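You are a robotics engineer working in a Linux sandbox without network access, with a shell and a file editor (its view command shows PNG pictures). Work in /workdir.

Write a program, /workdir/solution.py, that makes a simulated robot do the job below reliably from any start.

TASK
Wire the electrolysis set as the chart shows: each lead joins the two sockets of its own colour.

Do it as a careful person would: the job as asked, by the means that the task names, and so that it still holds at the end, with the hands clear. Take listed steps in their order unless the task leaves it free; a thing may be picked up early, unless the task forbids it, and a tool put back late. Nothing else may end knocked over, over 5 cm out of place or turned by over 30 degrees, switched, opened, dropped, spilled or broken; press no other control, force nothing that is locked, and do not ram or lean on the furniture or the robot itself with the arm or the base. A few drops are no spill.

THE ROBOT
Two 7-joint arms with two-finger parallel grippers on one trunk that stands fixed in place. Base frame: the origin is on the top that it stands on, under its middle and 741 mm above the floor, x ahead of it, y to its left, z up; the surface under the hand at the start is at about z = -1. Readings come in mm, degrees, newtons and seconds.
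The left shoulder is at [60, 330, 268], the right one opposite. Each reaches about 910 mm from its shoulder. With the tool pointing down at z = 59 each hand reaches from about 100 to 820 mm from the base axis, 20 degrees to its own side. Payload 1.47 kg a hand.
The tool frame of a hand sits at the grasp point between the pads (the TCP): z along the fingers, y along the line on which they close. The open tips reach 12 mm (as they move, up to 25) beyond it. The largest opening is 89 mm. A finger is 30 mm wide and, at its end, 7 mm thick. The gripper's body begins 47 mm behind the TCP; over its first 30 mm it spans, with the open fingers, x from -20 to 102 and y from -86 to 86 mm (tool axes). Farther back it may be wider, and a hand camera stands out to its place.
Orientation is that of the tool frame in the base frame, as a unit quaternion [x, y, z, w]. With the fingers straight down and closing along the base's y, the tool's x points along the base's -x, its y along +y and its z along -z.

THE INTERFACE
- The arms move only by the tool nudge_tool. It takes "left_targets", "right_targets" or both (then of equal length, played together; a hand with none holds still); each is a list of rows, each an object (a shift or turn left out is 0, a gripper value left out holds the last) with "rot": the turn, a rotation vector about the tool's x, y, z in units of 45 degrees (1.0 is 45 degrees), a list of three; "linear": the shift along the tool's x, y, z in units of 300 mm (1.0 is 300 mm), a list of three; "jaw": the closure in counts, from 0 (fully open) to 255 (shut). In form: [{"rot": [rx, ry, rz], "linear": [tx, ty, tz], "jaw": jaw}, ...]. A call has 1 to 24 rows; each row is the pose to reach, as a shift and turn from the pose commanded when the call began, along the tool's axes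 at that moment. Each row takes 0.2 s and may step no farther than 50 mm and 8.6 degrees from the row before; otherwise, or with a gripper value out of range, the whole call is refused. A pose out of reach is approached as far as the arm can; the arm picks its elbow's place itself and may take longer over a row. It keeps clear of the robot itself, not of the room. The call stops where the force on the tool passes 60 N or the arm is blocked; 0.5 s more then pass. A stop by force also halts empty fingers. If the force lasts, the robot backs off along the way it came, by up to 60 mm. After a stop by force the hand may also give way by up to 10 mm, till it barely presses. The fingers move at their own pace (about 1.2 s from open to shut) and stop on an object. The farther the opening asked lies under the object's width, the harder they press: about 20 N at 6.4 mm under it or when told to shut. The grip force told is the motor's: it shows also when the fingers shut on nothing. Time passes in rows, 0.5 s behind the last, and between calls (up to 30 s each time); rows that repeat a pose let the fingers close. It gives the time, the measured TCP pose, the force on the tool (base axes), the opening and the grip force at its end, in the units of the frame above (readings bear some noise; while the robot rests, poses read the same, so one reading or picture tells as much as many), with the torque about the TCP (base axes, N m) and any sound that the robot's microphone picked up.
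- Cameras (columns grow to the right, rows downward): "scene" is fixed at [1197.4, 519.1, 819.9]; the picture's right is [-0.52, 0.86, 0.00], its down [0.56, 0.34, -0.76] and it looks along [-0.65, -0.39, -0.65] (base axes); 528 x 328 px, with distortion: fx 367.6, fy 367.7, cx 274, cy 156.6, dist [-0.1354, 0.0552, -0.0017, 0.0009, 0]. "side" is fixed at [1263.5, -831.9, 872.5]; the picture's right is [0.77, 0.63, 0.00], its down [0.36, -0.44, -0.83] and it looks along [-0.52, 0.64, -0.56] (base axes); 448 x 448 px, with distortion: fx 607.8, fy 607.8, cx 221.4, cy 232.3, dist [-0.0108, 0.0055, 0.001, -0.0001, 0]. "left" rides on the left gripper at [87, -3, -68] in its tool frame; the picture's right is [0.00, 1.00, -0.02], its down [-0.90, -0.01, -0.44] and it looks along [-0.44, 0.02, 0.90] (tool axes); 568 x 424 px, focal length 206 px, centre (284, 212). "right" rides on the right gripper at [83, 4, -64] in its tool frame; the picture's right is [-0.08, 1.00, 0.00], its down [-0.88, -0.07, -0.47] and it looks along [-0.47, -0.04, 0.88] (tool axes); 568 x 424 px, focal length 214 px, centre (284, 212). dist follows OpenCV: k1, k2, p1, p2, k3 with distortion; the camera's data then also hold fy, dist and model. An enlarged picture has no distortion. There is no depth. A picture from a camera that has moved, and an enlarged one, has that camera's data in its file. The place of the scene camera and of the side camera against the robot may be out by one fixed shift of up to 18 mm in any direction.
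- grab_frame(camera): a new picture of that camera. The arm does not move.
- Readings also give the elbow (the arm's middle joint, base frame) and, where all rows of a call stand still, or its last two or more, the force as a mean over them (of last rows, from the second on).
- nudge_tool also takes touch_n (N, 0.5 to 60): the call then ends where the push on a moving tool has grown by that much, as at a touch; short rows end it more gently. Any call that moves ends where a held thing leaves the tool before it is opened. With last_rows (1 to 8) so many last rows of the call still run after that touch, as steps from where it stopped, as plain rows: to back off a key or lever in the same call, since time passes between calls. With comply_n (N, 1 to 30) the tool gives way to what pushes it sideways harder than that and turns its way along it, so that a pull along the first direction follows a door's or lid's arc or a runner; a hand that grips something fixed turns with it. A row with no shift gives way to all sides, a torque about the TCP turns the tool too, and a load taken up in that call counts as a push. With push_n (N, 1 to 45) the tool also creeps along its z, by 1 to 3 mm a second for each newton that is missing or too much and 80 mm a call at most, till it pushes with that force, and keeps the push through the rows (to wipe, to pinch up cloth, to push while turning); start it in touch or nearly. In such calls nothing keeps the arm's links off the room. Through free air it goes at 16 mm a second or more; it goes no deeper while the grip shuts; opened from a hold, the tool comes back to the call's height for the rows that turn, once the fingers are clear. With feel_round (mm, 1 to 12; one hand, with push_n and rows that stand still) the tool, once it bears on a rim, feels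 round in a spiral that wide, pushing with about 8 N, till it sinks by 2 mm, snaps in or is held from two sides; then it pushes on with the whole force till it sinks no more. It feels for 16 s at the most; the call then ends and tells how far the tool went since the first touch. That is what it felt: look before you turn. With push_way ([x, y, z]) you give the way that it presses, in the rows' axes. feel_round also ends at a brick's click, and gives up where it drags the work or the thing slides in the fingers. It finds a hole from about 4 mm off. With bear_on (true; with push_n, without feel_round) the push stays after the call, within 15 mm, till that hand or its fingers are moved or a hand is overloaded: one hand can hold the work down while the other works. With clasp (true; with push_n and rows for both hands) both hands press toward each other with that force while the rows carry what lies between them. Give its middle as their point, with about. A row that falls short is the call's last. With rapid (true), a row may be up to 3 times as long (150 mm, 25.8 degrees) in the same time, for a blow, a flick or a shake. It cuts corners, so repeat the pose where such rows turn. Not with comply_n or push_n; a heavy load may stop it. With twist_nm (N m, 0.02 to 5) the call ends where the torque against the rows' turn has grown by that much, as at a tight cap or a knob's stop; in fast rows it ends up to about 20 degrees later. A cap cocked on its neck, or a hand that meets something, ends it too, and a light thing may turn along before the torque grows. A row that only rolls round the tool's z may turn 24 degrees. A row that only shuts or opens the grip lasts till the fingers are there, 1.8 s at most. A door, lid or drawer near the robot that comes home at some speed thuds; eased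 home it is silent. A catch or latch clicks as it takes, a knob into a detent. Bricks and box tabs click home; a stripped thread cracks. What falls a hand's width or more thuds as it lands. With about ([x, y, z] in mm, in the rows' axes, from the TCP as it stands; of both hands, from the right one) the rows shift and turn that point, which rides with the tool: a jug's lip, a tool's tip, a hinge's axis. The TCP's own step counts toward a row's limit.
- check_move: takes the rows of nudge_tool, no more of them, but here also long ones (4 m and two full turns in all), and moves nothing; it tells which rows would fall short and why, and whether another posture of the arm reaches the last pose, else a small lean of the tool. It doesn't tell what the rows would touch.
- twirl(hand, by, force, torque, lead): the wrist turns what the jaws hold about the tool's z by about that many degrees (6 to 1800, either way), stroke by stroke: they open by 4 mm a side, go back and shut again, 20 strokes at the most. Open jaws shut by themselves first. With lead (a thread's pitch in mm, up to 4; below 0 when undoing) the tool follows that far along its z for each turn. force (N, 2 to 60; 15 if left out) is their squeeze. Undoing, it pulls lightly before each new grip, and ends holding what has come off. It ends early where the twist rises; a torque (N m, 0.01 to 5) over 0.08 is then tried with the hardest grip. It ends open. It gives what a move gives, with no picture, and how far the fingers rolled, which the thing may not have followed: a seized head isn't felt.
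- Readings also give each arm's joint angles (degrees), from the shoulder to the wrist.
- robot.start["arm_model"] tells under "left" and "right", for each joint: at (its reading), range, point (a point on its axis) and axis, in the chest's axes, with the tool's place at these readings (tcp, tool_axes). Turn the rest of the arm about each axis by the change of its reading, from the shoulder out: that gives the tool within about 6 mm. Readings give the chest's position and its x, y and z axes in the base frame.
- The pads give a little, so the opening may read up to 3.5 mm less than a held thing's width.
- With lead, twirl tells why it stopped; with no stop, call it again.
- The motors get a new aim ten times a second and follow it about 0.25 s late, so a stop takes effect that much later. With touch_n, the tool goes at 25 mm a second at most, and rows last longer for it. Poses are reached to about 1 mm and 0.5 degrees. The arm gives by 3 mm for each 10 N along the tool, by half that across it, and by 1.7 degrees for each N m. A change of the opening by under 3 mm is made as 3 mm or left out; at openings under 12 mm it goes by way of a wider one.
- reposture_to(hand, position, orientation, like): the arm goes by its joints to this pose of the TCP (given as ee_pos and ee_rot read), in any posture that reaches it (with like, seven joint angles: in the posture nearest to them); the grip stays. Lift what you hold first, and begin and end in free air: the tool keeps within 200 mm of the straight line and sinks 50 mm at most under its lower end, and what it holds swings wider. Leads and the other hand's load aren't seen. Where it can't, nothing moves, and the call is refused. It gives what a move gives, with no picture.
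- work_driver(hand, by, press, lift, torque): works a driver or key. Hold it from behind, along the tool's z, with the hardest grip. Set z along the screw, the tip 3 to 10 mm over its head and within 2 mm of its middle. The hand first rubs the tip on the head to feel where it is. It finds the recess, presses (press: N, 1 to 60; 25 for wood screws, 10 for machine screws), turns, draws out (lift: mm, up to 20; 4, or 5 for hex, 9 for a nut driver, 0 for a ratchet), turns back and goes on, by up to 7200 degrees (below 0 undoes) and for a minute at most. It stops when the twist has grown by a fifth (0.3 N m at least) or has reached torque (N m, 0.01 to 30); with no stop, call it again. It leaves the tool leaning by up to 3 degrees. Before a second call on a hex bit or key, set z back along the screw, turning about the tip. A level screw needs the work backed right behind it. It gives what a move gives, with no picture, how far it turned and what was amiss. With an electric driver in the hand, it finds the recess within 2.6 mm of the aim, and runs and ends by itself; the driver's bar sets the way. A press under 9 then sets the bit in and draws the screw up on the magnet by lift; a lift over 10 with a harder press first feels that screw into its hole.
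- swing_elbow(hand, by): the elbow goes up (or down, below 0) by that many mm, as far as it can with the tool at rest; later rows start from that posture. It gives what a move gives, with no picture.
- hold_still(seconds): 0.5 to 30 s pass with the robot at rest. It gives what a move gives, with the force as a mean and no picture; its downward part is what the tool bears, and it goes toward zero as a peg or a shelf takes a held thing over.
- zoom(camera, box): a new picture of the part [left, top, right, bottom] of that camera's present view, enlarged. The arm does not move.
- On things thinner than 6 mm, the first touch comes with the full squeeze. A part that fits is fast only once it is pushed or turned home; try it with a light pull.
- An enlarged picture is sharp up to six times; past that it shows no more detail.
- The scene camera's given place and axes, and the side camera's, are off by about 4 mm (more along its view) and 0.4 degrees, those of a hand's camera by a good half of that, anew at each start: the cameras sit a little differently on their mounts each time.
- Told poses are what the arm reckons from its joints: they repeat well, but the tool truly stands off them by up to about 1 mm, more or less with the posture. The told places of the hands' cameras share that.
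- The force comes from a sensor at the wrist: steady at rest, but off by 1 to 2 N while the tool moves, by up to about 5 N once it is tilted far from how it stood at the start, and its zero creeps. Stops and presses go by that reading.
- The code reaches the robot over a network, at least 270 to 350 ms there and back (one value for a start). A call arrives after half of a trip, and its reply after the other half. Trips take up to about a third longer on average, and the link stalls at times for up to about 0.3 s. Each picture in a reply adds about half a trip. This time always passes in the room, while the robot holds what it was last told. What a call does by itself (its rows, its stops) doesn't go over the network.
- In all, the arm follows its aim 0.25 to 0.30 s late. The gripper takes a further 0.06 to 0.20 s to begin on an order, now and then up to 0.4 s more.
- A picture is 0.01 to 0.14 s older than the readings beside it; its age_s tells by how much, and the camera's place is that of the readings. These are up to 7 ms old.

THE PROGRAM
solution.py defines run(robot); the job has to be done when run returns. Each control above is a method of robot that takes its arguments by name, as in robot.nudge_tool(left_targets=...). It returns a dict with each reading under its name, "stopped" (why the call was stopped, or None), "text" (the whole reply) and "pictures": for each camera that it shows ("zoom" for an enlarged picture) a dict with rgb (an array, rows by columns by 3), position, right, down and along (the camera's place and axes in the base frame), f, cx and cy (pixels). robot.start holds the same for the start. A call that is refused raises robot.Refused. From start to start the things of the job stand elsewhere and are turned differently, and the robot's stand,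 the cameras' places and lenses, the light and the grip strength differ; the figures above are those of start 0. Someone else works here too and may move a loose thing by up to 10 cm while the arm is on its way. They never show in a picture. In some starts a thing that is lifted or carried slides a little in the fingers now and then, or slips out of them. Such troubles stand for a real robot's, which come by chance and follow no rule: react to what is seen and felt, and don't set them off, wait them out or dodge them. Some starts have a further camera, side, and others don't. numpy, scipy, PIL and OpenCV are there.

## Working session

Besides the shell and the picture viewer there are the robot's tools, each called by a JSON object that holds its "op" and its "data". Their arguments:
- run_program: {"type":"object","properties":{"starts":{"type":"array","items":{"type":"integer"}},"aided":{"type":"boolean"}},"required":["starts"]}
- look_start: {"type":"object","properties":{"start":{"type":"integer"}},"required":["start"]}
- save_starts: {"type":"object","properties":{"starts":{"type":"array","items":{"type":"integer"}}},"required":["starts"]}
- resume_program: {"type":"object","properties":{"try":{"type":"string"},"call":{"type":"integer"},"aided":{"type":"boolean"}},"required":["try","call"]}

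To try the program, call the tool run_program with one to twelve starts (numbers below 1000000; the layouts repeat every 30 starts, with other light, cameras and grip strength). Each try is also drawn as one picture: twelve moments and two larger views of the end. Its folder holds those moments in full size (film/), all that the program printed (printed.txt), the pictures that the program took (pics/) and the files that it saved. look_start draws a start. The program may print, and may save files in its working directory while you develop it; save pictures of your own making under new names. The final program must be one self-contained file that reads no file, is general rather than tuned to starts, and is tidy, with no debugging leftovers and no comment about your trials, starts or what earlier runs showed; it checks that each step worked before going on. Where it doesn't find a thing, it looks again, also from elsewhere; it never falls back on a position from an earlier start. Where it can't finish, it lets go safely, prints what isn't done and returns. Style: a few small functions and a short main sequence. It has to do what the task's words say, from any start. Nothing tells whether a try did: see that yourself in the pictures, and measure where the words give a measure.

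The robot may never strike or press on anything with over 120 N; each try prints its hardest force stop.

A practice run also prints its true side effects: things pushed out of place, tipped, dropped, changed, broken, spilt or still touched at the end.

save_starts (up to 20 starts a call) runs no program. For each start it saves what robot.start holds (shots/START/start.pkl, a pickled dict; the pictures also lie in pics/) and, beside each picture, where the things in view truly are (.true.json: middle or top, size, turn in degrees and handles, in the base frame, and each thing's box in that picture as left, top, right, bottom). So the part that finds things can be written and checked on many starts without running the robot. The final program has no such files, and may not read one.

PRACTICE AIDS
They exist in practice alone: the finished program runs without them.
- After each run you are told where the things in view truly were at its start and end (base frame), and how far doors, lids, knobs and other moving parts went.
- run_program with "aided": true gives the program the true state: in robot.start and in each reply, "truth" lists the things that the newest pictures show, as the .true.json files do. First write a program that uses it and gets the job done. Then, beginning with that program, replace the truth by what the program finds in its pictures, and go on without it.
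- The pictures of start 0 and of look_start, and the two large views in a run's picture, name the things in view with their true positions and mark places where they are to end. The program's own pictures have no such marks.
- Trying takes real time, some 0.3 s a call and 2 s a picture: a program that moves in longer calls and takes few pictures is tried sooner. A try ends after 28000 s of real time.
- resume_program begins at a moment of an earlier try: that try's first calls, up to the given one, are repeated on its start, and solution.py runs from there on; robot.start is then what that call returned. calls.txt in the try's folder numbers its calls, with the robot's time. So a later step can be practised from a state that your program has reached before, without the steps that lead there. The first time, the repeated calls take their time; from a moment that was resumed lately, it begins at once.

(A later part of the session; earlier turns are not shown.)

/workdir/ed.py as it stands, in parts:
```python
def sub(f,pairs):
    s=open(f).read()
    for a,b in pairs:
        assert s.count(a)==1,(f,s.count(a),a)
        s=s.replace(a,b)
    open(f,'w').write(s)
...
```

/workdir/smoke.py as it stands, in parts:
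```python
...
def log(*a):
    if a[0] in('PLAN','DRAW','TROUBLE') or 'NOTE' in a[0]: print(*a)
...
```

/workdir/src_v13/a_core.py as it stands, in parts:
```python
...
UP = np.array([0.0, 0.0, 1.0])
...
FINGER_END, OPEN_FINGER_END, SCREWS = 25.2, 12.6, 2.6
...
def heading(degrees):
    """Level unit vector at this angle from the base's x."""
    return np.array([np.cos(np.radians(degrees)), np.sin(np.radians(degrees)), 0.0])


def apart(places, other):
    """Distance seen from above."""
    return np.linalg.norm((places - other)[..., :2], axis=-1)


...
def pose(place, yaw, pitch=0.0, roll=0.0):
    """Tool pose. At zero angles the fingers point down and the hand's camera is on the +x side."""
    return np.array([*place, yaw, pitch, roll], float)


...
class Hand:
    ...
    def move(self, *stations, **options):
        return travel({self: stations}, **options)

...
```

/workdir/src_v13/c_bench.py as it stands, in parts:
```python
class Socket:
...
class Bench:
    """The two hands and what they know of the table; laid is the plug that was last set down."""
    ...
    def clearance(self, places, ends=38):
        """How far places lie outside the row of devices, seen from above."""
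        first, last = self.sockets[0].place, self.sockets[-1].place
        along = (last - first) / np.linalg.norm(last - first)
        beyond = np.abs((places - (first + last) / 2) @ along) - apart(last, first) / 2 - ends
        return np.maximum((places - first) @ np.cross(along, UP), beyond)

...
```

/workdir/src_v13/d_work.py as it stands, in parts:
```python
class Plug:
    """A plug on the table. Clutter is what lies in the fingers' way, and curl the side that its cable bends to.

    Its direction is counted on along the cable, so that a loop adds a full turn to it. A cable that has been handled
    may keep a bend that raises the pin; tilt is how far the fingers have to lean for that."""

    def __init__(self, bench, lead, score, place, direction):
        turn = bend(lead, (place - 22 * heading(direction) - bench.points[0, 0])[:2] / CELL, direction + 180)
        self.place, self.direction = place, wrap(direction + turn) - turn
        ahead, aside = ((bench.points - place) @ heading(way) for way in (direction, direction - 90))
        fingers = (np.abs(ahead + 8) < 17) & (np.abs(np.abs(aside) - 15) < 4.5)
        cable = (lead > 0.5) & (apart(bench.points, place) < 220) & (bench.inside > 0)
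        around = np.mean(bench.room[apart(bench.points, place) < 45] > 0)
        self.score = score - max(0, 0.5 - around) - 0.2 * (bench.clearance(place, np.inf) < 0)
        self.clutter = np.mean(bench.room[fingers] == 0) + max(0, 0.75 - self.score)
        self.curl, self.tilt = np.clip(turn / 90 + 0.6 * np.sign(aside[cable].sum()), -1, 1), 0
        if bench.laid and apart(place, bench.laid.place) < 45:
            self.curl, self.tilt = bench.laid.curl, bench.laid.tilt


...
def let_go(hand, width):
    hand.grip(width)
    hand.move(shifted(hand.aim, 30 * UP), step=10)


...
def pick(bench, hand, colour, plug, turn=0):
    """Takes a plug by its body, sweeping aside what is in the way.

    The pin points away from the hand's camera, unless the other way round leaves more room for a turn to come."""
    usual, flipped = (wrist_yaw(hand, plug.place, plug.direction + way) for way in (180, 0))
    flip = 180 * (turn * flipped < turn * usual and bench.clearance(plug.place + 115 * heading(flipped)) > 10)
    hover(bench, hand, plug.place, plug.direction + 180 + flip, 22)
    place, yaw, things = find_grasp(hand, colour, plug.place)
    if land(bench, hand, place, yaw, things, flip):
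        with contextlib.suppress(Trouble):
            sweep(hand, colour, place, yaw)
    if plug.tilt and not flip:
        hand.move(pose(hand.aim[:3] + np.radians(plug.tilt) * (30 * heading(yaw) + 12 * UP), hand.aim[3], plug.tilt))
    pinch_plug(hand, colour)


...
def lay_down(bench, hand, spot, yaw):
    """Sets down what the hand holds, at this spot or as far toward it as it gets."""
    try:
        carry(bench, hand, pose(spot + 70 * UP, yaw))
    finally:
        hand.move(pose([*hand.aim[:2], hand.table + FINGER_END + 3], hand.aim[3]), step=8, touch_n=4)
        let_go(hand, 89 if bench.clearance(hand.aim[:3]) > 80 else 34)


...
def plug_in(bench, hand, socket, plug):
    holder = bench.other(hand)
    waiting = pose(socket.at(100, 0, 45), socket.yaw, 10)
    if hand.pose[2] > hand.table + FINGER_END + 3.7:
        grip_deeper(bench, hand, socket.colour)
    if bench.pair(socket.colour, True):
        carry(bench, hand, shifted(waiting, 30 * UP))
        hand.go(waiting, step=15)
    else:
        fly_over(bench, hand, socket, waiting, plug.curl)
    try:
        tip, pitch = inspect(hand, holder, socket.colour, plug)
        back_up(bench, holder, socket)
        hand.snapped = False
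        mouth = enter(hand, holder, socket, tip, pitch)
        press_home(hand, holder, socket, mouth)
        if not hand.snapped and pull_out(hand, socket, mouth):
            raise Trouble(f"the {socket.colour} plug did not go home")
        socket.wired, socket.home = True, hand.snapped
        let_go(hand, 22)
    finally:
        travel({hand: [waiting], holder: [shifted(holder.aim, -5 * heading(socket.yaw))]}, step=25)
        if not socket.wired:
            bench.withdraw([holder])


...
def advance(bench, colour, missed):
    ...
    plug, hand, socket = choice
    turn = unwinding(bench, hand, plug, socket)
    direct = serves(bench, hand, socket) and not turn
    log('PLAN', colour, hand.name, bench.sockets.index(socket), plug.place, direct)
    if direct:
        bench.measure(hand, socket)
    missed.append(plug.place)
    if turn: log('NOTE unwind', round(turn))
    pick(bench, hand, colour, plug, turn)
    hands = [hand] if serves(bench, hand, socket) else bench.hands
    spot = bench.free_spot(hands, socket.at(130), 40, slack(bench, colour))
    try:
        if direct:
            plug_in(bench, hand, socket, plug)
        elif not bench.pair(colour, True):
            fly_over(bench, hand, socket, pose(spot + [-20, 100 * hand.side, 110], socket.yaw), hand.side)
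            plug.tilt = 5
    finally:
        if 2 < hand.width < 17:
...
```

```bash
cd /workdir && grep -n "def inspect" src/d_work.py && sed -n 232,295p src/d_work.py && cat src/debug.py && cat /tmp/x_resume.py && cat fin.sh mk.sh
```

```text
263:def inspect(hand, viewer, colour, plug):
                break
        return pull < 3.5 and hand.width > 11.5
    finally:
        holder.move(shifted(holder.pose, 12 * heading(holder.aim[3])), step=8)
        bench.withdraw([holder])
        near = 0.7 * hand.aim[:3] + 0.3 * plug.place
        lay_down(bench, hand, bench.free_spot([hand], near, 25, slack(bench, colour)), hand.aim[3])


def side_views(hand, viewer):
    """Pictures of the held plug at three heights, in its hand's tool frame."""
    views = []
    for lift in (0, 12, 12):
        if lift:
            hand.move(shifted(hand.aim, lift * (UP + 0.4 * heading(hand.aim[3]))))
        views.append(viewer.look(hand.pose[:3] + axes(hand.pose).apply([-15, 0, 15]), 6).in_tool_frame(hand.pose))
        views[-1].eye -= finger_shift(views[-1], hand.width)
    return views


def tip_off(hand, rest):
    """Points the pin down, draws it out from under a cable that hangs on it and comes back over that."""
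    out = heading(rest[3])
    tipped = pose(rest[:3] + 25 * out + 24 * UP, rest[3], -55)
    way_back = shifted(rest, 35 * out + 50 * UP), shifted(rest, 40 * UP), rest
    if not hand.move(tipped, shifted(tipped, 30 * out + 15 * UP), step=4, touch_n=3):
        hand.move(rest, step=10)
        raise Trouble("a cable was caught in the fingers")
    hand.go(*way_back)


def inspect(hand, viewer, colour, plug):
    """The held plug's tip in the tool frame and the tool's pitch that makes it level, seen by the other hand."""
    rest, aside = hand.aim.copy(), np.array([0, viewer.side, 0])
    spot = rest[:3] + 190 * heading(rest[3] + 90 * viewer.side) + 10 * UP
    while not viewer.reaches(spot + 45 * aside) and apart(spot, rest[:3]) < 400:
        spot += 10 * heading(rest[3] + 90 * viewer.side)
    station = pose(spot, rest[3] + 90 * viewer.side, 20)
    viewer.go(shifted(station, 50 * aside + 90 * UP), station, width=70)
    score, shoulder, pitch, covered = fit_held_plug(side_views(hand, viewer), colour)
    if covered > 1.5 and score > 2.4:
        log('NOTE covered', covered)
        tip_off(hand, rest)
        score, shoulder, pitch, covered = fit_held_plug(side_views(hand, viewer), colour)
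    log('held', covered, score, shoulder, pitch)
    lean = np.clip(-pitch, max(-11, 1.7 * (shoulder[0] + 16)), 13)
    firm = -30 < shoulder[0] < -17.8 and shoulder[2] + 0.3 * pitch < 22.7
    if score < 2.4 or covered > 1.5 or abs(pitch + lean) > 1.5 or not firm:
        plug.tilt = np.clip(plug.tilt + pitch - 3, 0, 8)
        raise Trouble(f"the {colour} plug sat badly in the fingers")
    return shoulder - PIN[colour] * heading(pitch)[[0, 2, 1]], lean


def back_up(bench, hand, socket):
    """Sets the shut fingers against the back of the socket's device, so that it cannot slide."""
    on_unit, out = 2 <= bench.sockets.index(socket) <= 5, heading(socket.yaw)
    depth = DEVICE_DEPTH * socket.radius / DISC_RADIUS
    station = pose(socket.at(-depth - 21, -6 * hand.side, 14 if on_unit else 5), socket.yaw - 90 * hand.side, -35)
    station[:3] -= axes(station).apply([0, 0, FINGER_END])
    turning = pose(socket.at(20, 250 * hand.side, 190), station[3] + 30 * hand.side)
    hand.go(shifted(hand.aim, [0, 50 * hand.side, 90]), turning, shifted(station, 140 * UP + 25 * out),
            shifted(station, 35 * UP), width=0)
    if not hand.move(station, step=5, touch_n=4):
        log('landed', (hand.pose - station)[2])

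import pickle, builtins
np.set_printoptions(precision=1, suppress=True, linewidth=200)
DB = dict(views=[], truth=[], t=0)
def log(*a):
    with open('log.txt', 'a') as f: builtins.print('%5.0f' % DB['t'], *[round(float(v), 2) if isinstance(v, (float, np.floating)) else v for v in a], file=f)
_look, _arrive = Hand.look, Hand.arrive
def look(self, at, times):
    import sys
    v = _look(self, at, times); tag = sys._getframe(1).f_code.co_name
    d = dict(tag=tag, hand=self.name, f=v.f, cx=v.centre[0], cy=v.centre[1], eye=v.eye.copy(), frame=v.frame.copy(), at=np.array(at), pose=self.pose.copy(), width=self.width, cast=self.cast, t=DB['t'],
             poses={h.name: h.pose.copy() for h in DB['hands']}, truth=DB['truth'], png=cv2.imencode('.png', (v.rgb * self.cast).round().astype(np.uint8))[1])
    with open('views.pkl', 'ab') as f: pickle.dump(d, f)
    DB['n'] = DB.get('n', -1) + 1
    log('view', DB['n'], tag, self.name)
    return v
def arrive(self, reply, aim):
    _arrive(self, reply, aim); DB['t'] = reply['time_s']; DB['truth'] = reply.get('truth', DB['truth'])
    text = reply['text']; st = reply['stopped'] or ''
    if 'heard' in text and 'snap' not in text: log('  >>', text[text.index('heard'):][:40])
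    if st and ('changed' not in st or self.pose[2] > 52 and 1 < self.width < 20 and self.pose[0] > 520): log('  >>', self.name, self.pose.round(), ('left the tool' if 'left the tool' in st else 'touch' if 'changed' in st else st[20:90]))
    if f"{self.name} hand out of reach" in text: log('  >>', self.pose.round(), 'aim', aim.round(), text[text.index(f"{self.name} hand out of reach"):][:130].split('\n')[0])
_init = Hand.__init__
def init(self, *a):
    _init(self, *a); DB.setdefault('hands', []).append(self)
Hand.look, Hand.arrive, Hand.__init__ = look, arrive, init
_read = Hand.read
def read(self, reply):
    _read(self, reply); self.q, self.el = np.array(reply[self.name + '_joint angles']), np.array(reply[self.name + '_elbow'])
    with open('joints.txt', 'a') as f: builtins.print(self.side, reply['time_s'], *self.pose.round(1), *self.q, *self.el, *self.force, self.width, file=f)
Hand.read = read
DB['snap'] = lambda hand: hand.robot.zoom(camera='scene', box=[120, 60, 400, 270])


def _find(self, x):
    row, yaw = [(439,-196),(428,-90),(419,4),(412,51),(407,98),(403,145),(396,238),(386,345)], 5.5
    self.sockets = [Socket(c, np.array([*p, self.table + 42]), yaw) for c, p in zip('yellow black black yellow red blue blue red'.split(), row)]
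    for i, s in enumerate(self.sockets): s.wired = s.home = i != 1
    log('sockets', *[f'{s.colour[:3]}{s.place[:2].round()}' for s in self.sockets])
Bench.find_sockets = _find
def review(bench): pass
STEPS = 2
_push = push
def push(hand, holder, *a, **k):
    d = _push(hand, holder, *a, **k)
    for cam, box in (('scene', [170, 30, 370, 190]), ('side', [60, 60, 300, 300])):
        with contextlib.suppress(Exception): hand.robot.zoom(camera=cam, box=box)
    return d
cat src/[a-z]_*.py | grep -v "\blog('\|DB\[" | python3 -c "import sys;print(sys.stdin.read().rstrip())" > solution.py && python3 -m py_compile solution.py
cat src/[a-z]_*.py src/debug.py $1 > solution.py && python3 -m py_compile solution.py
```

```bash
cd /workdir && ls runs | tail -14 && grep -v "^.* push " runs/046_start175/printed.txt | cut -c1-190 | sed -n 1,200p
```

```text
044_start145
045_start145
046_start166
046_start169
046_start170
046_start172
046_start173
046_start175
046_start176
046_start179
046_start182
046_start183
046_start186
046_start195
Setback: the blue plug sat badly in the fingers
Setback: the blue plug sat badly in the fingers
Setback: the blue plug sat badly in the fingers
Setback: the blue plug sat badly in the fingers
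Setback: the blue plug sat badly in the fingers
Setback: the blue plug sat badly in the fingers
Setback: the blue plug sat badly in the fingers
Setback: the yellow plug sat badly in the fingers
Setback: a lead caught on something or slipped out of the fingers
Setback: the blue plug sat badly in the fingers
Setback: the blue plug sat badly in the fingers
Setback: the blue plug sat badly in the fingers
Not plugged home at both ends: blue
```

```bash
cd /workdir && grep -v " push \| view " runs/046_start175/log.txt | cut -c1-150 | sed -n 1,150p; grep -n "" runs/046_start175/calls.txt | awk 'NR%40==0' | cut -c1-100 | head -30
```

```text
   22 calibrated [1.4 1.1 1.6] -8.3
   36 calibrated [-1.5 -2.   5.7] -7.6
   50 sockets yel[ 439. -194.] bla[428. -88.] bla[417.   5.] yel[413.  52.] red[409.  99.] blu[405. 145.] blu[395. 239.] red[385. 346.]
   60 plug black 0.81 [472.5 232.5  -0.6] 280.0 clutter 0.05
   60 plug black 0.78 [512.5 236.2  -0.6] -90.0 clutter 0.2
   60 PLAN black left 2 [472.5 232.5  -0.6] True
   67 socket [418.9   5.4  34.1] 5.36 11.2 0 0.89 -0.68
   72 fine 0.74 [474.5 227.5  -0.6] -84.0
   78 NOTE land 0 4
   80 pinch left [472.3 237.6  21.9  95.9   0.1  -0.1] gap 0 width 13.3
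   90 NOTE deeper [553. 281.]
   92 pinch left [551.9 280.8  21.1  95.9  -0.1   0.2] gap 0 width 13.6
   92 tail [ 528. -116.] -1.0
  131 held 0.0 3.82 [-20.5   0.   23.5] -6
  146 backed 10.52 0.28 [-0.9  1.8  1.8]
  148 hole [ 0.  -0.3  0.7] 0.25
  159 eased [-1.3  0.8  1.5] -0.39 0.61 [-3.6  0.2  2.9]
  169 plug black 0.67 [ 527.5 -171.2   -0.6] -120.0 clutter 0.17
  169 PLAN black right 1 [ 527.5 -171.2   -0.6] True
  176 socket [429.6 -88.4  34.7] 5.5 11.19 0 0.82 -0.38
  179 fine 0.66 [ 524.5 -177.2   -0.6] -124.0
  186 NOTE land 0 4
  187 pinch right [ 529.7 -168.1   22.4   55.9    0.1    0.1] gap 0 width 13.3
  196 NOTE deeper [ 532. -102.]
  198 pinch right [ 530.8 -101.8   18.4   55.9    0.1    0.1] gap 0 width 13.3
  212 held 0.0 3.51 [-20.2   0.   19.8] 0
  227 backed 8.55 0.57 [-0.8 -0.1 -0.3]
  229 hole [ 0.  -0.2  0. ] 0.25
  242 eased [-0.8  0.6  0.5] 0.91 0.13 [-2.5 -0.3 -0.3]
  253 plug red 0.89 [525.  211.2  -0.6] 140.0 clutter 0.1
  253 plug red 0.87 [553.8 225.   -0.6] -260.0 clutter 0.08
  253 PLAN red left 7 [525.  211.2  -0.6] True
  260 socket [385.8 345.3  34.1] 4.96 11.22 0 0.57 -0.53
  263 fine 0.92 [525.  212.8  -0.6] 140.0
  269 NOTE land 0 12
  274 NOTE land -24 0
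  276 fine 0.76 [525.4 214.1  -0.6] 140.0
  276 NOTE shift -1
  279 pinch left [533.1 205.8  18.1 -40.    0.4  -0. ] gap 0 width 13.6
  279 tail [505. 129.] -1.0
  311 held 0.0 3.63 [-18.5   0.   20.5] -6
  326 backed 10.62 -0.57 [-1.3  1.7  1.6]
  328 hole [ 0.  -0.1  1.3] 0.25
  343 eased [-2.7 -0.7  2.5] -0.59 0.58 [-5.2  0.3  2.7]
  354 plug red 0.91 [542.5 153.8  -0.6] -100.0 clutter 0.0
  354 PLAN red left 4 [542.5 153.8  -0.6] True
  360 socket [409.6  98.5  34.2] 4.92 11.26 0 0.56 -0.19
  365 fine 0.92 [543.5 151.8  -0.6] -100.0
  373 pinch left [545.3 163.1  18.1  80.   -0.2   0. ] gap 0 width 13.3
  388 held 0.0 3.82 [-21.8   0.   20.2] -1
  403 backed 9.63 -0.04 [-1.3  1.7  2. ]
  405 hole [ 0.  -0.2  1.3] 0.25
  419 eased [0.2 0.9 0.2] -1.52 0.36 [-4.   0.6  3.1]
  431 plug blue 0.88 [ 585.  -312.5   -0.6] -110.0 clutter 0.0
  431 plug blue 0.85 [ 543.8 -348.8   -0.6] 260.0 clutter 0.0
  431 PLAN blue right 5 [ 585.  -312.5   -0.6] False
  436 fine 0.9 [ 583.5 -316.    -0.6] -112.0
  445 pinch right [ 587.7 -306.5   18.6   68.4   -0.3   -0. ] gap 0 width 13.3
  445 tail [ 562. -116.] -1
  491 plug blue 0.88 [535.  143.8  -0.6] -230.0 clutter 0.0
  491 plug blue 0.86 [596.2 -63.8  -0.6] 250.0 clutter 0.1
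  491 PLAN blue left 5 [535.  143.8  -0.6] True
  497 socket [402.1 146.3  34.2] 6.31 11.25 0 0.41 -0.23
  501 fine 0.9 [535.  146.2  -0.6] 136.0
  510 pinch left [544.5 137.1  19.4 -44.2   5.    0.4] gap 0 width 13.3
  510 tail [516. 390.] 1.0
  544 held 0.0 3.63 [-20.5   0.   24. ] -15
  562 TROUBLE the blue plug sat badly in the fingers
  566 plug blue 0.89 [543.8 370.   -0.6] 120.0 clutter 0.0
  566 plug blue 0.89 [545.  185.   -0.6] -170.0 clutter 0.0
  566 PLAN blue left 5 [545.  185.   -0.6] True
  573 socket [401.9 146.4  34.2] 6.35 11.24 0 0.41 -0.43
  576 fine 0.89 [546.  185.5  -0.6] -168.0
  585 pinch left [555.6 187.4  18.2  11.9  -0.    0.3] gap 0 width 13.3
  585 tail [490. 405.] 1.0
  619 held 0.0 3.45 [-19.2   0.   21. ] -18
  636 TROUBLE the blue plug sat badly in the fingers
  639 plug blue 0.85 [526.2 381.2  -0.6] 110.0 clutter 0.0
  639 plug blue 0.83 [520.  140.   -0.6] -150.0 clutter 0.0
  639 PLAN blue left 5 [526.2 381.2  -0.6] True
  645 socket [402.1 146.3  34.1] 6.54 11.24 0 0.41 -0.18
  649 fine 0.91 [526.2 382.2  -0.6] 112.0
  658 pinch left [529.5 371.8  18.  -67.8   0.1   0.3] gap 0 width 13.3
  658 tail [528. -36.] -0.33
  694 held 0.21 3.81 [-20.8   0.   20.5] 0
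  709 backed 9.01 -0.39 [-1.2  1.6  2.3]
  711 hole [ 0.  -0.1  1.2] 0.25
  729 eased [-2.4 -1.2  1.6] -2.48 0.75 [-3.1  2.5  4.1]
  740 plug blue 0.85 [552.5   3.8  -0.6] -110.0 clutter 0.12
  740 PLAN blue left 6 [552.5   3.8  -0.6] True
  747 socket [396.6 238.9  34.1] 5.03 11.23 0 0.37 -0.3
  751 fine 0.9 [555.    3.2  -0.6] -108.0
  758 NOTE land 0 4
  760 pinch left [557.6  13.6  21.6  72.    0.    0. ] gap 0 width 13.3
  768 NOTE deeper [606.  45.]
  770 pinch left [605.3  44.7  17.8  72.    0.    0. ] gap 0 width 13.3
  792 held 0.0 3.7 [-19.5   0.   20.8] -16
  809 TROUBLE the blue plug sat badly in the fingers
  813 plug blue 0.85 [557.5 243.8  -0.6] 130.0 clutter 0.0
  813 PLAN blue left 6 [557.5 243.8  -0.6] True
  819 socket [396.6 239.   34.1] 5.01 11.22 0 0.37 -0.46
  823 fine 0.92 [557.5 245.8  -0.6] 140.0
  832 pinch left [565.1 238.6  17.9 -40.2  -0.1   0.1] gap 0 width 13.3
  848 held 0.0 3.44 [-19.2   0.   21.2] -22
  866 TROUBLE the blue plug sat badly in the fingers
  870 plug blue 0.86 [533.8 293.8  -0.6] 160.0 clutter 0.0
  870 PLAN blue left 6 [533.8 293.8  -0.6] True
  877 socket [396.4 238.9  34.1] 5.26 11.21 0 0.37 -0.5
  880 fine 0.92 [533.8 294.8  -0.6] 148.0
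  889 pinch left [542.7 289.5  18.  -31.9  -0.3  -0.2] gap 0 width 13.3
  905 held 0.0 3.48 [-19.5   0.   21. ] -22
  925 TROUBLE the blue plug sat badly in the fingers
  929 plug blue 0.89 [600.  228.8  -0.6] 100.0 clutter 0.0
  929 DRAW blue left [607.5 178.8  -0.6] 37.42 258.17 [606.2  78.8  -7.6] False
  942 pinch left [601.3 180.4  20.5  37.3   0.2   0.2] gap 0 width 2.3
  960 plug blue 0.85 [617.5 133.8  -0.6] 40.0 clutter 0.0
  960 PLAN blue left 6 [617.5 133.8  -0.6] True
  966 socket [396.8 239.   34.1] 5.08 11.24 0 0.37 -0.28
  974 fine 0.9 [622.  137.8  -0.6] 40.0
  983 pinch left [ 614.   132.3   17.9 -139.8   -0.     0.1] gap 0 width 13.6
 1003 held 0.0 3.25 [-18.2   0.   21.2] -22
 1021 TROUBLE the blue plug sat badly in the fingers
 1026 plug blue 0.84 [561.2 247.5  -0.6] 120.0 clutter 0.0
 1026 PLAN blue left 6 [561.2 247.5  -0.6] True
 1032 socket [396.4 239.1  34.1] 4.88 11.22 0 0.37 -0.53
 1037 fine 0.91 [562.8 251.   -0.6] 116.0
 1045 pinch left [567.5 241.8  18.2 -63.8   0.    0. ] gap 0 width 13.3
 1060 held 0.0 3.35 [-19.2   0.   21. ] -22
 1078 TROUBLE the blue plug sat badly in the fingers
 1082 plug yellow 0.91 [ 690.  -301.2   -0.6] -80.0 clutter 0.14
 1082 plug yellow 0.85 [ 675.  -323.8   -0.6] 290.0 clutter 0.27
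 1082 PLAN yellow right 3 [ 675.  -323.8   -0.6] True
 1091 socket [413.2  57.3  34.9] 7.83 11.26 0 0.43 -0.25
 1096 fine 0.9 [ 675.5 -328.2   -0.6] -76.0
 1102 NOTE land 0 12
 1107 NOTE land 56 4
 1113 NOTE land -24 0
 1115 fine 0.74 [ 676.4 -329.8   -0.6] -76.0
 1115 NOTE shift -2
 1118 pinch right [ 675.3 -330.3   18.3  104.1    0.    -0.3] gap 0 width 13.3
 1118 tail [ 562. -140.] -1.0
 1151 held 0.0 1.66 [-16.2   0.   20. ] 1
 1170 TROUBLE the yellow plug sat badly in the fingers
 1176 plug yellow 0.91 [ 611.2 -127.5   -0.6] -120.0 clutter 0.0
 1176 plug yellow 0.77 [545.   72.5  -0.6] 160.0 clutter 0.01
 1176 PLAN yellow left 3 [545.   72.5  -0.6] True
 1183 socket [412.2  56.5  34.2] 7.32 11.25 0 0.45 -0.33
 1187 fine 0.91 [545.   73.   -0.6] 164.0
 1196 pinch left [555.4  70.2  18.1 -16.    0.4   0.1] gap 0 width 13.6
 1196 tail [ 528. -120.] -1.0
40:40 87.7 s nudge_tool
80:80 175.8 s zoom
120:120 253.2 s zoom
160:160 340.0 s nudge_tool
200:200 413.9 s nudge_tool
240:240 507.2 s nudge_tool
280:280 617.2 s nudge_tool
320:320 711.2 s nudge_tool
360:360 789.1 s zoom
400:400 865.7 s nudge_tool
440:440 949.0 s nudge_tool
480:480 1030.9 s zoom
520:520 1107.1 s nudge_tool
560:560 1211.2 s nudge_tool
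600:600 1284.6 s zoom
640:640 1367.2 s nudge_tool
680:680 1434.1 s nudge_tool
720:720 1514.7 s nudge_tool
760:760 1590.1 s nudge_tool
```

```bash
cd /workdir && python3 - <<'E'
from ed import *
sub('src/d_work.py', [
("""        hand.move(pose(hand.aim[:3] + np.radians(plug.tilt) * (30 * heading(yaw) + 12 * UP), hand.aim[3], plug.tilt))
""", """        shift = np.radians(22 * plug.tilt * heading(yaw) + abs(plug.tilt) * (8 * heading(yaw) + 12 * UP))
        hand.move(pose(hand.aim[:3] + shift, hand.aim[3], plug.tilt))
"""),
("        plug.tilt = np.clip(plug.tilt + pitch - 3, 0, 8)\n", "        plug.tilt = np.clip(plug.tilt + 0.8 * pitch, -14, 8) if score > 2.4 else 0\n"),
("    if hand.pose[2] > hand.table + FINGER_END + 3.7:", "    if hand.pose[2] > hand.table + FINGER_END + 3.7 + 0.2 * max(0, -plug.tilt):"),
("let_go(hand, 89 if bench.clearance(hand.aim[:3]) > 80 else 34)", "let_go(hand, 89 if apart(hand.aim[:3], spot) < 15 and bench.clearance(spot) > 80 else 34)"),
("may keep a bend that raises the pin; tilt is how far the fingers have to lean for that.", "may keep a bend that raises one end of the plug; tilt is how far the fingers have to lean for that."),
("apart(place, bench.laid.place) < 45:", "apart(place, bench.laid.place) < 65:"),
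("""    pick(bench, hand, colour, plug, turn)
    hands =""", """    pick(bench, hand, colour, plug, turn)
    bench.laid = None
    hands ="""),
])
E
cat > /tmp/x_resume.py <<'E'


def _find(self, x):
    row, yaw = [(439,-194),(428,-88),(417,5),(413,52),(409,99),(402,146),(396,239),(385,346)], 5.5
    self.sockets = [Socket(c, np.array([*p, self.table + 42]), yaw) for c, p in zip('yellow black black yellow red blue blue red'.split(), row)]
    for i, s in enumerate(self.sockets): s.wired = s.home = i != 6
    log('sockets', *[f'{s.colour[:3]}{s.place[:2].round()}' for s in self.sockets])
Bench.find_sockets = _find
def review(bench): pass
STEPS = 4
E
sh mk.sh && python3 smoke.py 032_start64 2>&1 | tail -3; sh mk.sh /tmp/x_resume.py; awk '$2>806 && $2<815' runs/046_start175/calls.txt
```

```text
True [False, False, True, False, False, False, False, False]
DRAW red left [562.5  228.75  -0.4 ] -83.64128545040438 259.35646900175857 [567.5  418.75  -7.4 ] False
True
370 807.9 s nudge_tool
371 809.4 s nudge_tool
372 811.0 s nudge_tool
373 812.6 s nudge_tool
374 812.9 s zoom
375 813.4 s zoom
```

{"op": "resume_program", "data": {"try": "046_start175", "call": 373}}

```text
start 175: the program ran to its end; ended at 978 s after 88 calls; force stops 0; side effects: none; picture: runs/047_start175/film.png
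truly, at the start (base frame, mm): red lead middle [482.0, 264.0, -4.0]; red plug middle [561.0, 193.0, -1.0], turned -136.0 degrees; red plug middle [530.0, 167.0, -1.0], turned 39.0 degrees; yellow lead middle [601.0, -238.0, -2.0]; yellow plug middle [661.0, -343.0, -1.0], turned -102.0 degrees; yellow plug middle [666.0, -306.0, -1.0], turned 99.0 degrees; blue lead middle [558.0, -232.0, -4.0]; blue plug middle [584.0, -315.0, -1.0], turned 158.0 degrees; blue plug middle [542.0, -350.0, -1.0], turned -14.0 degrees; black lead middle [486.0, 338.0, -4.0]; black plug middle [513.0, 237.0, -1.0], turned 11.0 degrees; black plug middle [473.0, 233.0, 3.0], turned -96.0 degrees; electrolysis unit middle [366.0, 70.0, 44.0], turned 95.0 degrees; foot switch middle [392.0, -200.0, 34.0], turned 95.0 degrees; hand electrode middle [351.0, 234.0, 39.0], turned 95.0 degrees; battery block middle [382.0, -94.0, 33.0], turned 95.0 degrees
truly, at the end (base frame, mm): red lead middle [487.0, 234.0, 12.0]; red plug middle [420.0, 104.0, 35.0], turned 103.0 degrees; red plug middle [397.0, 347.0, 35.0], turned -90.0 degrees; yellow lead middle [649.0, -216.0, -4.0]; yellow plug middle [677.0, -334.0, -1.0], turned -166.0 degrees; yellow plug middle [691.0, -311.0, -1.0], turned -175.0 degrees; blue lead middle [484.0, 215.0, 18.0]; blue plug middle [407.0, 240.0, 35.0], turned 111.0 degrees; blue plug middle [413.0, 150.0, 35.0], turned -84.0 degrees; black lead middle [535.0, -29.0, 12.0]; black plug middle [443.0, -89.0, 35.0], turned 137.0 degrees; black plug middle [433.0, 12.0, 35.0], turned -87.0 degrees; hand electrode middle [348.0, 234.0, 39.0], turned 96.0 degrees; needle dock middle [338.0, 341.0, 62.0], turned 96.0 degrees; electrolysis unit middle [363.0, 73.0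, 44.0], turned 97.0 degrees; electrolysis board middle [372.0, 71.0, -4.0], turned 95.0 degrees
truly, parts that move: teal mailer left front ear turns from 90 (shut) to 0 (open) degrees: -0 at the start, -0 to -0 on the way, -0 at the end; teal mailer front wall turns from 90 (shut) to 0 (open) degrees: 0 at the start, 0 to 0 on the way, 0 at the end
Setback: the blue plug sat badly in the fingers
All four leads are plugged in.
```

```bash
cd /workdir && grep -v " push \| view " runs/047_start175/log.txt | cut -c1-150; cp -r src src_v14; sh fin.sh; wc solution.py; awk 'length>120' solution.py; python3 -m pyflakes solution.py 2>&1 | head; cat src/b_vision.py | grep -v "\blog('\|DB\["
```

```text
  825 calibrated [2.1 1.6 0.7] -8.0
  837 calibrated [-1.4 -2.4  5.4] -7.7
  841 sockets yel[ 439. -194.] bla[428. -88.] bla[417.   5.] yel[413.  52.] red[409.  99.] blu[402. 146.] blu[396. 239.] red[385. 346.]
  846 plug blue 0.87 [557.5 243.8  -0.7] 140.0 clutter 0.0
  846 PLAN blue left 6 [557.5 243.8  -0.7] True
  852 socket [397.4 238.6  34.6] 5.21 11.26 0 0.37 -0.3
  855 fine 0.91 [557.  245.2  -0.7] 136.0
  864 pinch left [564.6 237.6  18.1 -43.7   0.    0. ] gap 0 width 13.3
  879 held 0.0 3.53 [-19.8   0.   21.2] -22
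  899 TROUBLE the blue plug sat badly in the fingers
  902 plug blue 0.88 [535.  291.2  -0.7] 150.0 clutter 0.0
  902 PLAN blue left 6 [535.  291.2  -0.7] True
  909 socket [397.3 238.7  34.5] 5.71 11.26 0 0.37 -0.28
  912 fine 0.92 [535.  293.2  -0.7] 148.0
  922 pinch left [541.3 289.4  21.2 -32.1 -13.7  -0.2] gap 0 width 13.3
  937 held 0.0 3.85 [-20.8   0.   20. ] -9
  953 backed 10.04 -1.39 [-1.7  2.5  2.2]
  956 hole [ 0.  -0.4 -0.4] 0.25
  973 eased [-3.3 -0.7  0.1] -1.07 0.95 [-4.6  0.9  3.1]
 1149  7302 57107 solution.py
python3.13: No module named pyflakes


def grid(origin, across, along, us, vs):
    """Points origin + u * across + v * along, one row for each u."""
    return origin + np.multiply.outer(us, across)[:, None] + np.multiply.outer(vs, along)[None]


def steepest(profiles, places):
    """Where each profile (a row) rises most steeply, and how steep it is there."""
    slope = ndimage.gaussian_filter1d(np.nan_to_num(np.gradient(profiles, axis=-1)), 3, axis=-1)
    return places[slope.argmax(-1)], slope.max(-1)


def meeting_point(starts, ways):
    across = [np.eye(3) - np.outer(w, w) / (w @ w) for w in ways]
    return np.linalg.solve(sum(across), sum(a @ s for a, s in zip(across, starts)))


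def eye_from_pads(view, width):
    """The camera's true place in the tool frame, from where it sees the far corners of the open pads."""
    corners, ways = [], []
    span, edge = np.arange(-14, 14, 0.1), np.arange(3, 16, 0.5)
    ahead = heading(180)
    for y in (-width / 2, width / 2):
        seen = corner = np.array([-PAD_FRONT, y, PAD_END])
        for inset in (8, 0):
            for out, other in ((UP, ahead), (ahead, UP)):
                light = view.sample(grid(seen, -other, out, edge + inset, span)).mean(-1)
                seen = seen + np.median(steepest(light, span)[0]) * out
        corners.append(corner)
        ways.append(seen - view.eye)
    return meeting_point(corners, ways)


def tint(rgb, colour):
    """How strongly each pixel shows this colour: about 0 for greys, over 0.3 on a lead or socket."""
    r, g, b = np.moveaxis(rgb, -1, 0)
    lead = {"red": r - g - np.abs(g - b), "yellow": np.minimum(r, g) - b, "blue": b - np.maximum(r, g)}[colour]
    return np.nan_to_num(lead / (rgb.max(-1) + 15))


def peaks(score, window, least):
    """Indices of the local maxima, the highest first."""
    found = np.argwhere((score == ndimage.maximum_filter(score, window)) & (score > least))
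    return sorted(map(tuple, found), key=lambda at: -score[at])


def spokes(yaw, count):
    """Unit vectors round a circle on an upright face that looks along yaw."""
    turn = np.linspace(0, 2 * np.pi, count, endpoint=False)[:, None]
    return np.cos(turn) * heading(yaw + 90) + np.sin(turn) * UP


def disc_image(view, colour):
    """High on a socket's disc, and lower on its light rim."""
    return -np.log(view.rgb.mean(-1) + 20) if colour == "black" else tint(view.rgb, colour)


def spot_sockets(view, colour, near, yaw, depth, width):
    """(score, place) of each upright disc of this colour, in a level area round near; the best first."""
    points = grid(near, heading(yaw), heading(yaw + 90), np.arange(-depth, depth), np.arange(-width, width))
    image, drops = disc_image(view, colour), []
    for way in spokes(yaw, 16):
        values = [view.sample(points + radius * way, image) for radius in (6.5, 8.5, 11.5, 12.3, 13.1, 14)]
        drops.append(np.nan_to_num(np.min(values[:2], 0) - np.min(values[2:], 0)))
    score = ndimage.gaussian_filter(np.sort(drops, 0)[1:8].mean(0), 0.7)
    found = []
    for at in peaks(score, 21, 0.05):
        disc = np.nanmedian(view.sample(points[at] + 7.5 * spokes(yaw, 16)[None])[0], 0)
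        if colour == max(PIN, key=lambda c: 0.15 if c == "black" else tint(disc, c)):
            found.append((score[at], points[at]))
    return found


def fit_socket(views, places, yaw):
    """A socket's centre, the way that it faces and its radius, from its rim in two pictures."""
    radii, eyes, rays = np.arange(8.5, 15, 0.05), [], []
    for view, place in zip(views, places):
        ways = spokes(yaw, 72)
        light = view.sample(place + ways[:, None] * radii[:, None], view.rgb.min(-1))
        rays += list(place + ways * steepest(light, radii)[0][:, None] - view.eye)
        eyes += [view.eye] * len(ways)
    eyes, rays = np.array(eyes), np.array(rays)

    def misses(guess):
        normal = heading(guess[3])
        hits = eyes + rays * ((guess[:3] - eyes) @ normal / (rays @ normal))[:, None]
        return np.linalg.norm(hits - guess[:3], axis=1) - guess[4]

    fit = least_squares(misses, [*np.mean(places, 0), yaw, 11.5], loss="cauchy", f_scale=0.15)
    return fit.x[:3], fit.x[3], fit.x[4]


def lead_map(rgb, colour, ground):
    """From 0 to 1: how much each pixel looks like this lead; black is what is much darker than the ground."""
    if colour != "black":
        return np.clip((tint(rgb, colour) - 0.08) / 0.17, 0, 1)
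    light, smooth = np.nan_to_num(rgb.max(-1)), ndimage.gaussian_filter(np.nan_to_num(rgb), (1, 1, 0))
    grey = np.all([tint(smooth, other) < 0.17 for other in ("red", "yellow", "blue")], 0) & (light > 0)
    return np.clip((np.log((ground + 10) / (light + 10)) - 0.3) / 0.3, 0, 1) * grey


def ground_light(rgb, cell):
    """The brightness of a map of the table without the thin dark things on it."""
    return ndimage.grey_closing(ndimage.gaussian_filter(np.nan_to_num(rgb.max(-1)), 1 / cell), int(36 / cell))


def match(image, cell, shape, direction):
    """How well a shape fits at each cell of an image.

    A shape is a list of bands along the direction: (weight, from, to, least and most distance from the axis)."""
    ticks = np.arange(-round(44 / cell), round(44 / cell) + 1, dtype=np.float32) * cell
    offsets = grid(0, heading(0), heading(90), ticks, ticks)
    ahead, aside = offsets @ heading(direction), np.abs(offsets @ heading(direction + 90))
    pattern = 0
    for weight, back, front, inner, outer in shape:
        depth = np.minimum(np.minimum(ahead - back, front - ahead), np.minimum(aside - inner, outer - aside))
        inside = np.clip(depth / cell + 0.5, 0, 1)
        pattern = pattern + inside * (weight / inside.sum())
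    return cv2.filter2D(image.astype(np.float32), -1, pattern, borderType=cv2.BORDER_CONSTANT)


def spot_plugs(lead, points, cell, allowed):
    """(score, middle of the body, direction of the pin) of each plug in a lead's map; the best first."""
    shape = [(0.3, -13, 13, -1, 3), (0.55, -13, 13, 3, 7), (0.15, -30, -13, -1, 2.3),
             (-0.4, -13, 13, 7.5, 11), (-0.4, 13.5, 19, -1, 8), (-0.3, -26, -14, 5, 9)]
    directions = np.arange(-180, 180, 8 * cell)
    scores = np.array([match(lead, cell, shape, direction) for direction in directions])
    best, which = scores.max(0), scores.argmax(0)
    return [(best[at], points[at], directions[which[at]]) for at in peaks(best, int(19 / cell), 0.5) if allowed[at]]


def patch(middle, depth, width, cell):
    """A level grid of points round a middle."""
    return grid(middle, heading(0), heading(90), np.arange(-depth, depth, cell), np.arange(-width, width, cell))


def finger_shift(view, width):
    """How far the two screws on the nearer finger appear off their true place, seen from the side (tool frame)."""
    middle, ticks = np.array([0, np.sign(view.eye[1]) * (width / 2 + 8), SCREWS]), np.arange(-22, 22.1, 0.2)
    offsets = grid(0, heading(0), UP, ticks, ticks)
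    light, near = np.nan_to_num(view.sample(middle + offsets).mean(-1)), np.linalg.norm(offsets, axis=-1) < 9
    dark = np.clip(1 - light / (np.median(light[near]) + 0.1), 0, 1)
    distance = np.hypot(offsets[..., 0], np.abs(offsets[..., 2]) - 6.1)
    heads, plate = distance < 2.4, (distance > 3) & (distance < 5)
    score = cv2.filter2D(dark, -1, heads / heads.sum() - plate / plate.sum())
    return offsets[near][score[near].argmax()]


def fit_held_plug(views, colour):
    """How well a held plug fits, its shoulder, its pitch and how much of its pin has a cable lying on it.

    The views are from the side, in the tool frame. What lies behind the plug differs from one to the next,
    so the palest of them shows the plug alone."""
    cell, radius, pitches = 0.25, PIN_RADIUS[colour], np.arange(-24, 25)
    points = grid(0, heading(0), UP, np.arange(-64, 34, cell), np.arange(-4, 44, cell))
    images = np.nan_to_num([view.sample(points) for view in views])
    rgb = np.take_along_axis(images, images.min(-1, keepdims=True).argmax(0)[None], 0)[0]
    finger = (np.abs(points[..., 0]) < 16.5) & (points[..., 2] < FINGER_END + 2)
    leads = {c: np.where(finger, 0.3, lead_map(rgb, c, 5.5 * np.median(rgb[finger]))) for c in PIN}
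    slope = np.abs(ndimage.gaussian_filter(np.log(rgb + 20), (1, 1, 0), (0, 1, 0))).max(-1) / cell
    body = [(1.5, 0.3, 2, -1, 6), (-1, -2, -0.3, -1, 6), (0.7, 0.3, 3, 5, 6.3), (-0.7, 0.3, 3, 6.7, 8),
            (0.4, 38, 41, -1, 1.7), (-0.4, 38, 41, 2.5, 4)]
    pin = [(2, 3 - PIN[colour], -0.7, radius - 0.2, radius + 0.2)]
    edges = slope / (slope + 0.3)
    scores = np.array([match(leads[colour], cell, body, p) + match(edges, cell, pin, p) for p in pitches])
    scores *= (np.abs(points[..., 0] + 24) < 8.5) & (np.abs(points[..., 2] - 18) < 11)
    best, *at = np.unravel_index(scores.argmax(), scores.shape)
    shoulder, pitch = points[tuple(at)], pitches[best]
    behind, below = ((points - shoulder) @ heading(pitch + turn)[[0, 2, 1]] for turn in (0, 90))
    on_pin = (behind > 2 - PIN[colour]) & (behind < -1) & (np.abs(below + radius + 1.8) < 1.2)
    return scores.max(), shoulder, pitch, np.sum(np.max(list(leads.values()), 0)[on_pin] > 0.7) * cell ** 2 / 2.4


def spot_hole(view, place, yaw):
    """The middle of the thin bright ring round a socket's hole, and how clear that is."""
    ticks = np.arange(-10, 10.01, 0.1)
    points = grid(place, UP, heading(yaw + 90), ticks, ticks)
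    light = np.log(np.nan_to_num(view.sample(points)).min(-1) + 20)
    thin = np.minimum(ndimage.white_tophat(ndimage.gaussian_filter(light, 1), 13), 0.25)
    distance = np.linalg.norm(points - place, axis=-1)
    rings = [np.abs(distance - radius) < 0.2 for radius in np.arange(2.3, 4.8, 0.15)]
    score = np.max([cv2.filter2D(thin, -1, ring / ring.sum()) for ring in rings], 0) * (distance < 5)
    return points.reshape(-1, 3)[score.argmax()], score.max()


def inner_distance(mask):
    """How far each cell of a map lies inside the mask."""
    return ndimage.distance_transform_edt(np.pad(mask, 1))[1:-1, 1:-1] * CELL


def way_along(mask, start):
    """How far each cell of a map lies from the start cells, going through the mask; 0 where no way leads."""
    way = np.zeros(mask.shape)
    for step in range(1, 300):
        grown = cv2.dilate(start.astype(np.uint8), cv2.getStructuringElement(step % 2, (3, 3))).astype(bool) & mask
        way[grown & ~start], start = step * CELL, grown
    return way


def bend(lead, cell, direction):
    """By how many degrees a cable turns to the left, followed from a cell of its map in this direction."""
    turn, swerves = 0, np.arange(-32, 33, 4)
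    for _ in range(28):
        ways = np.array([heading(direction + turn + swerve)[:2] for swerve in swerves])
        seen = ndimage.map_coordinates(lead, (cell + np.multiply.outer(np.arange(3, 13), ways)).T, order=1)
        best = np.argmax(seen.mean(1) - (swerves / 90) ** 2)
        turn, cell = turn + swerves[best], cell + 8 * ways[best]
    return turn


def hull(mask):
    corners = cv2.convexHull(cv2.findNonZero(mask.astype(np.uint8)))
    return cv2.fillConvexPoly(np.zeros(mask.shape, np.uint8), corners, 1) > 0
```

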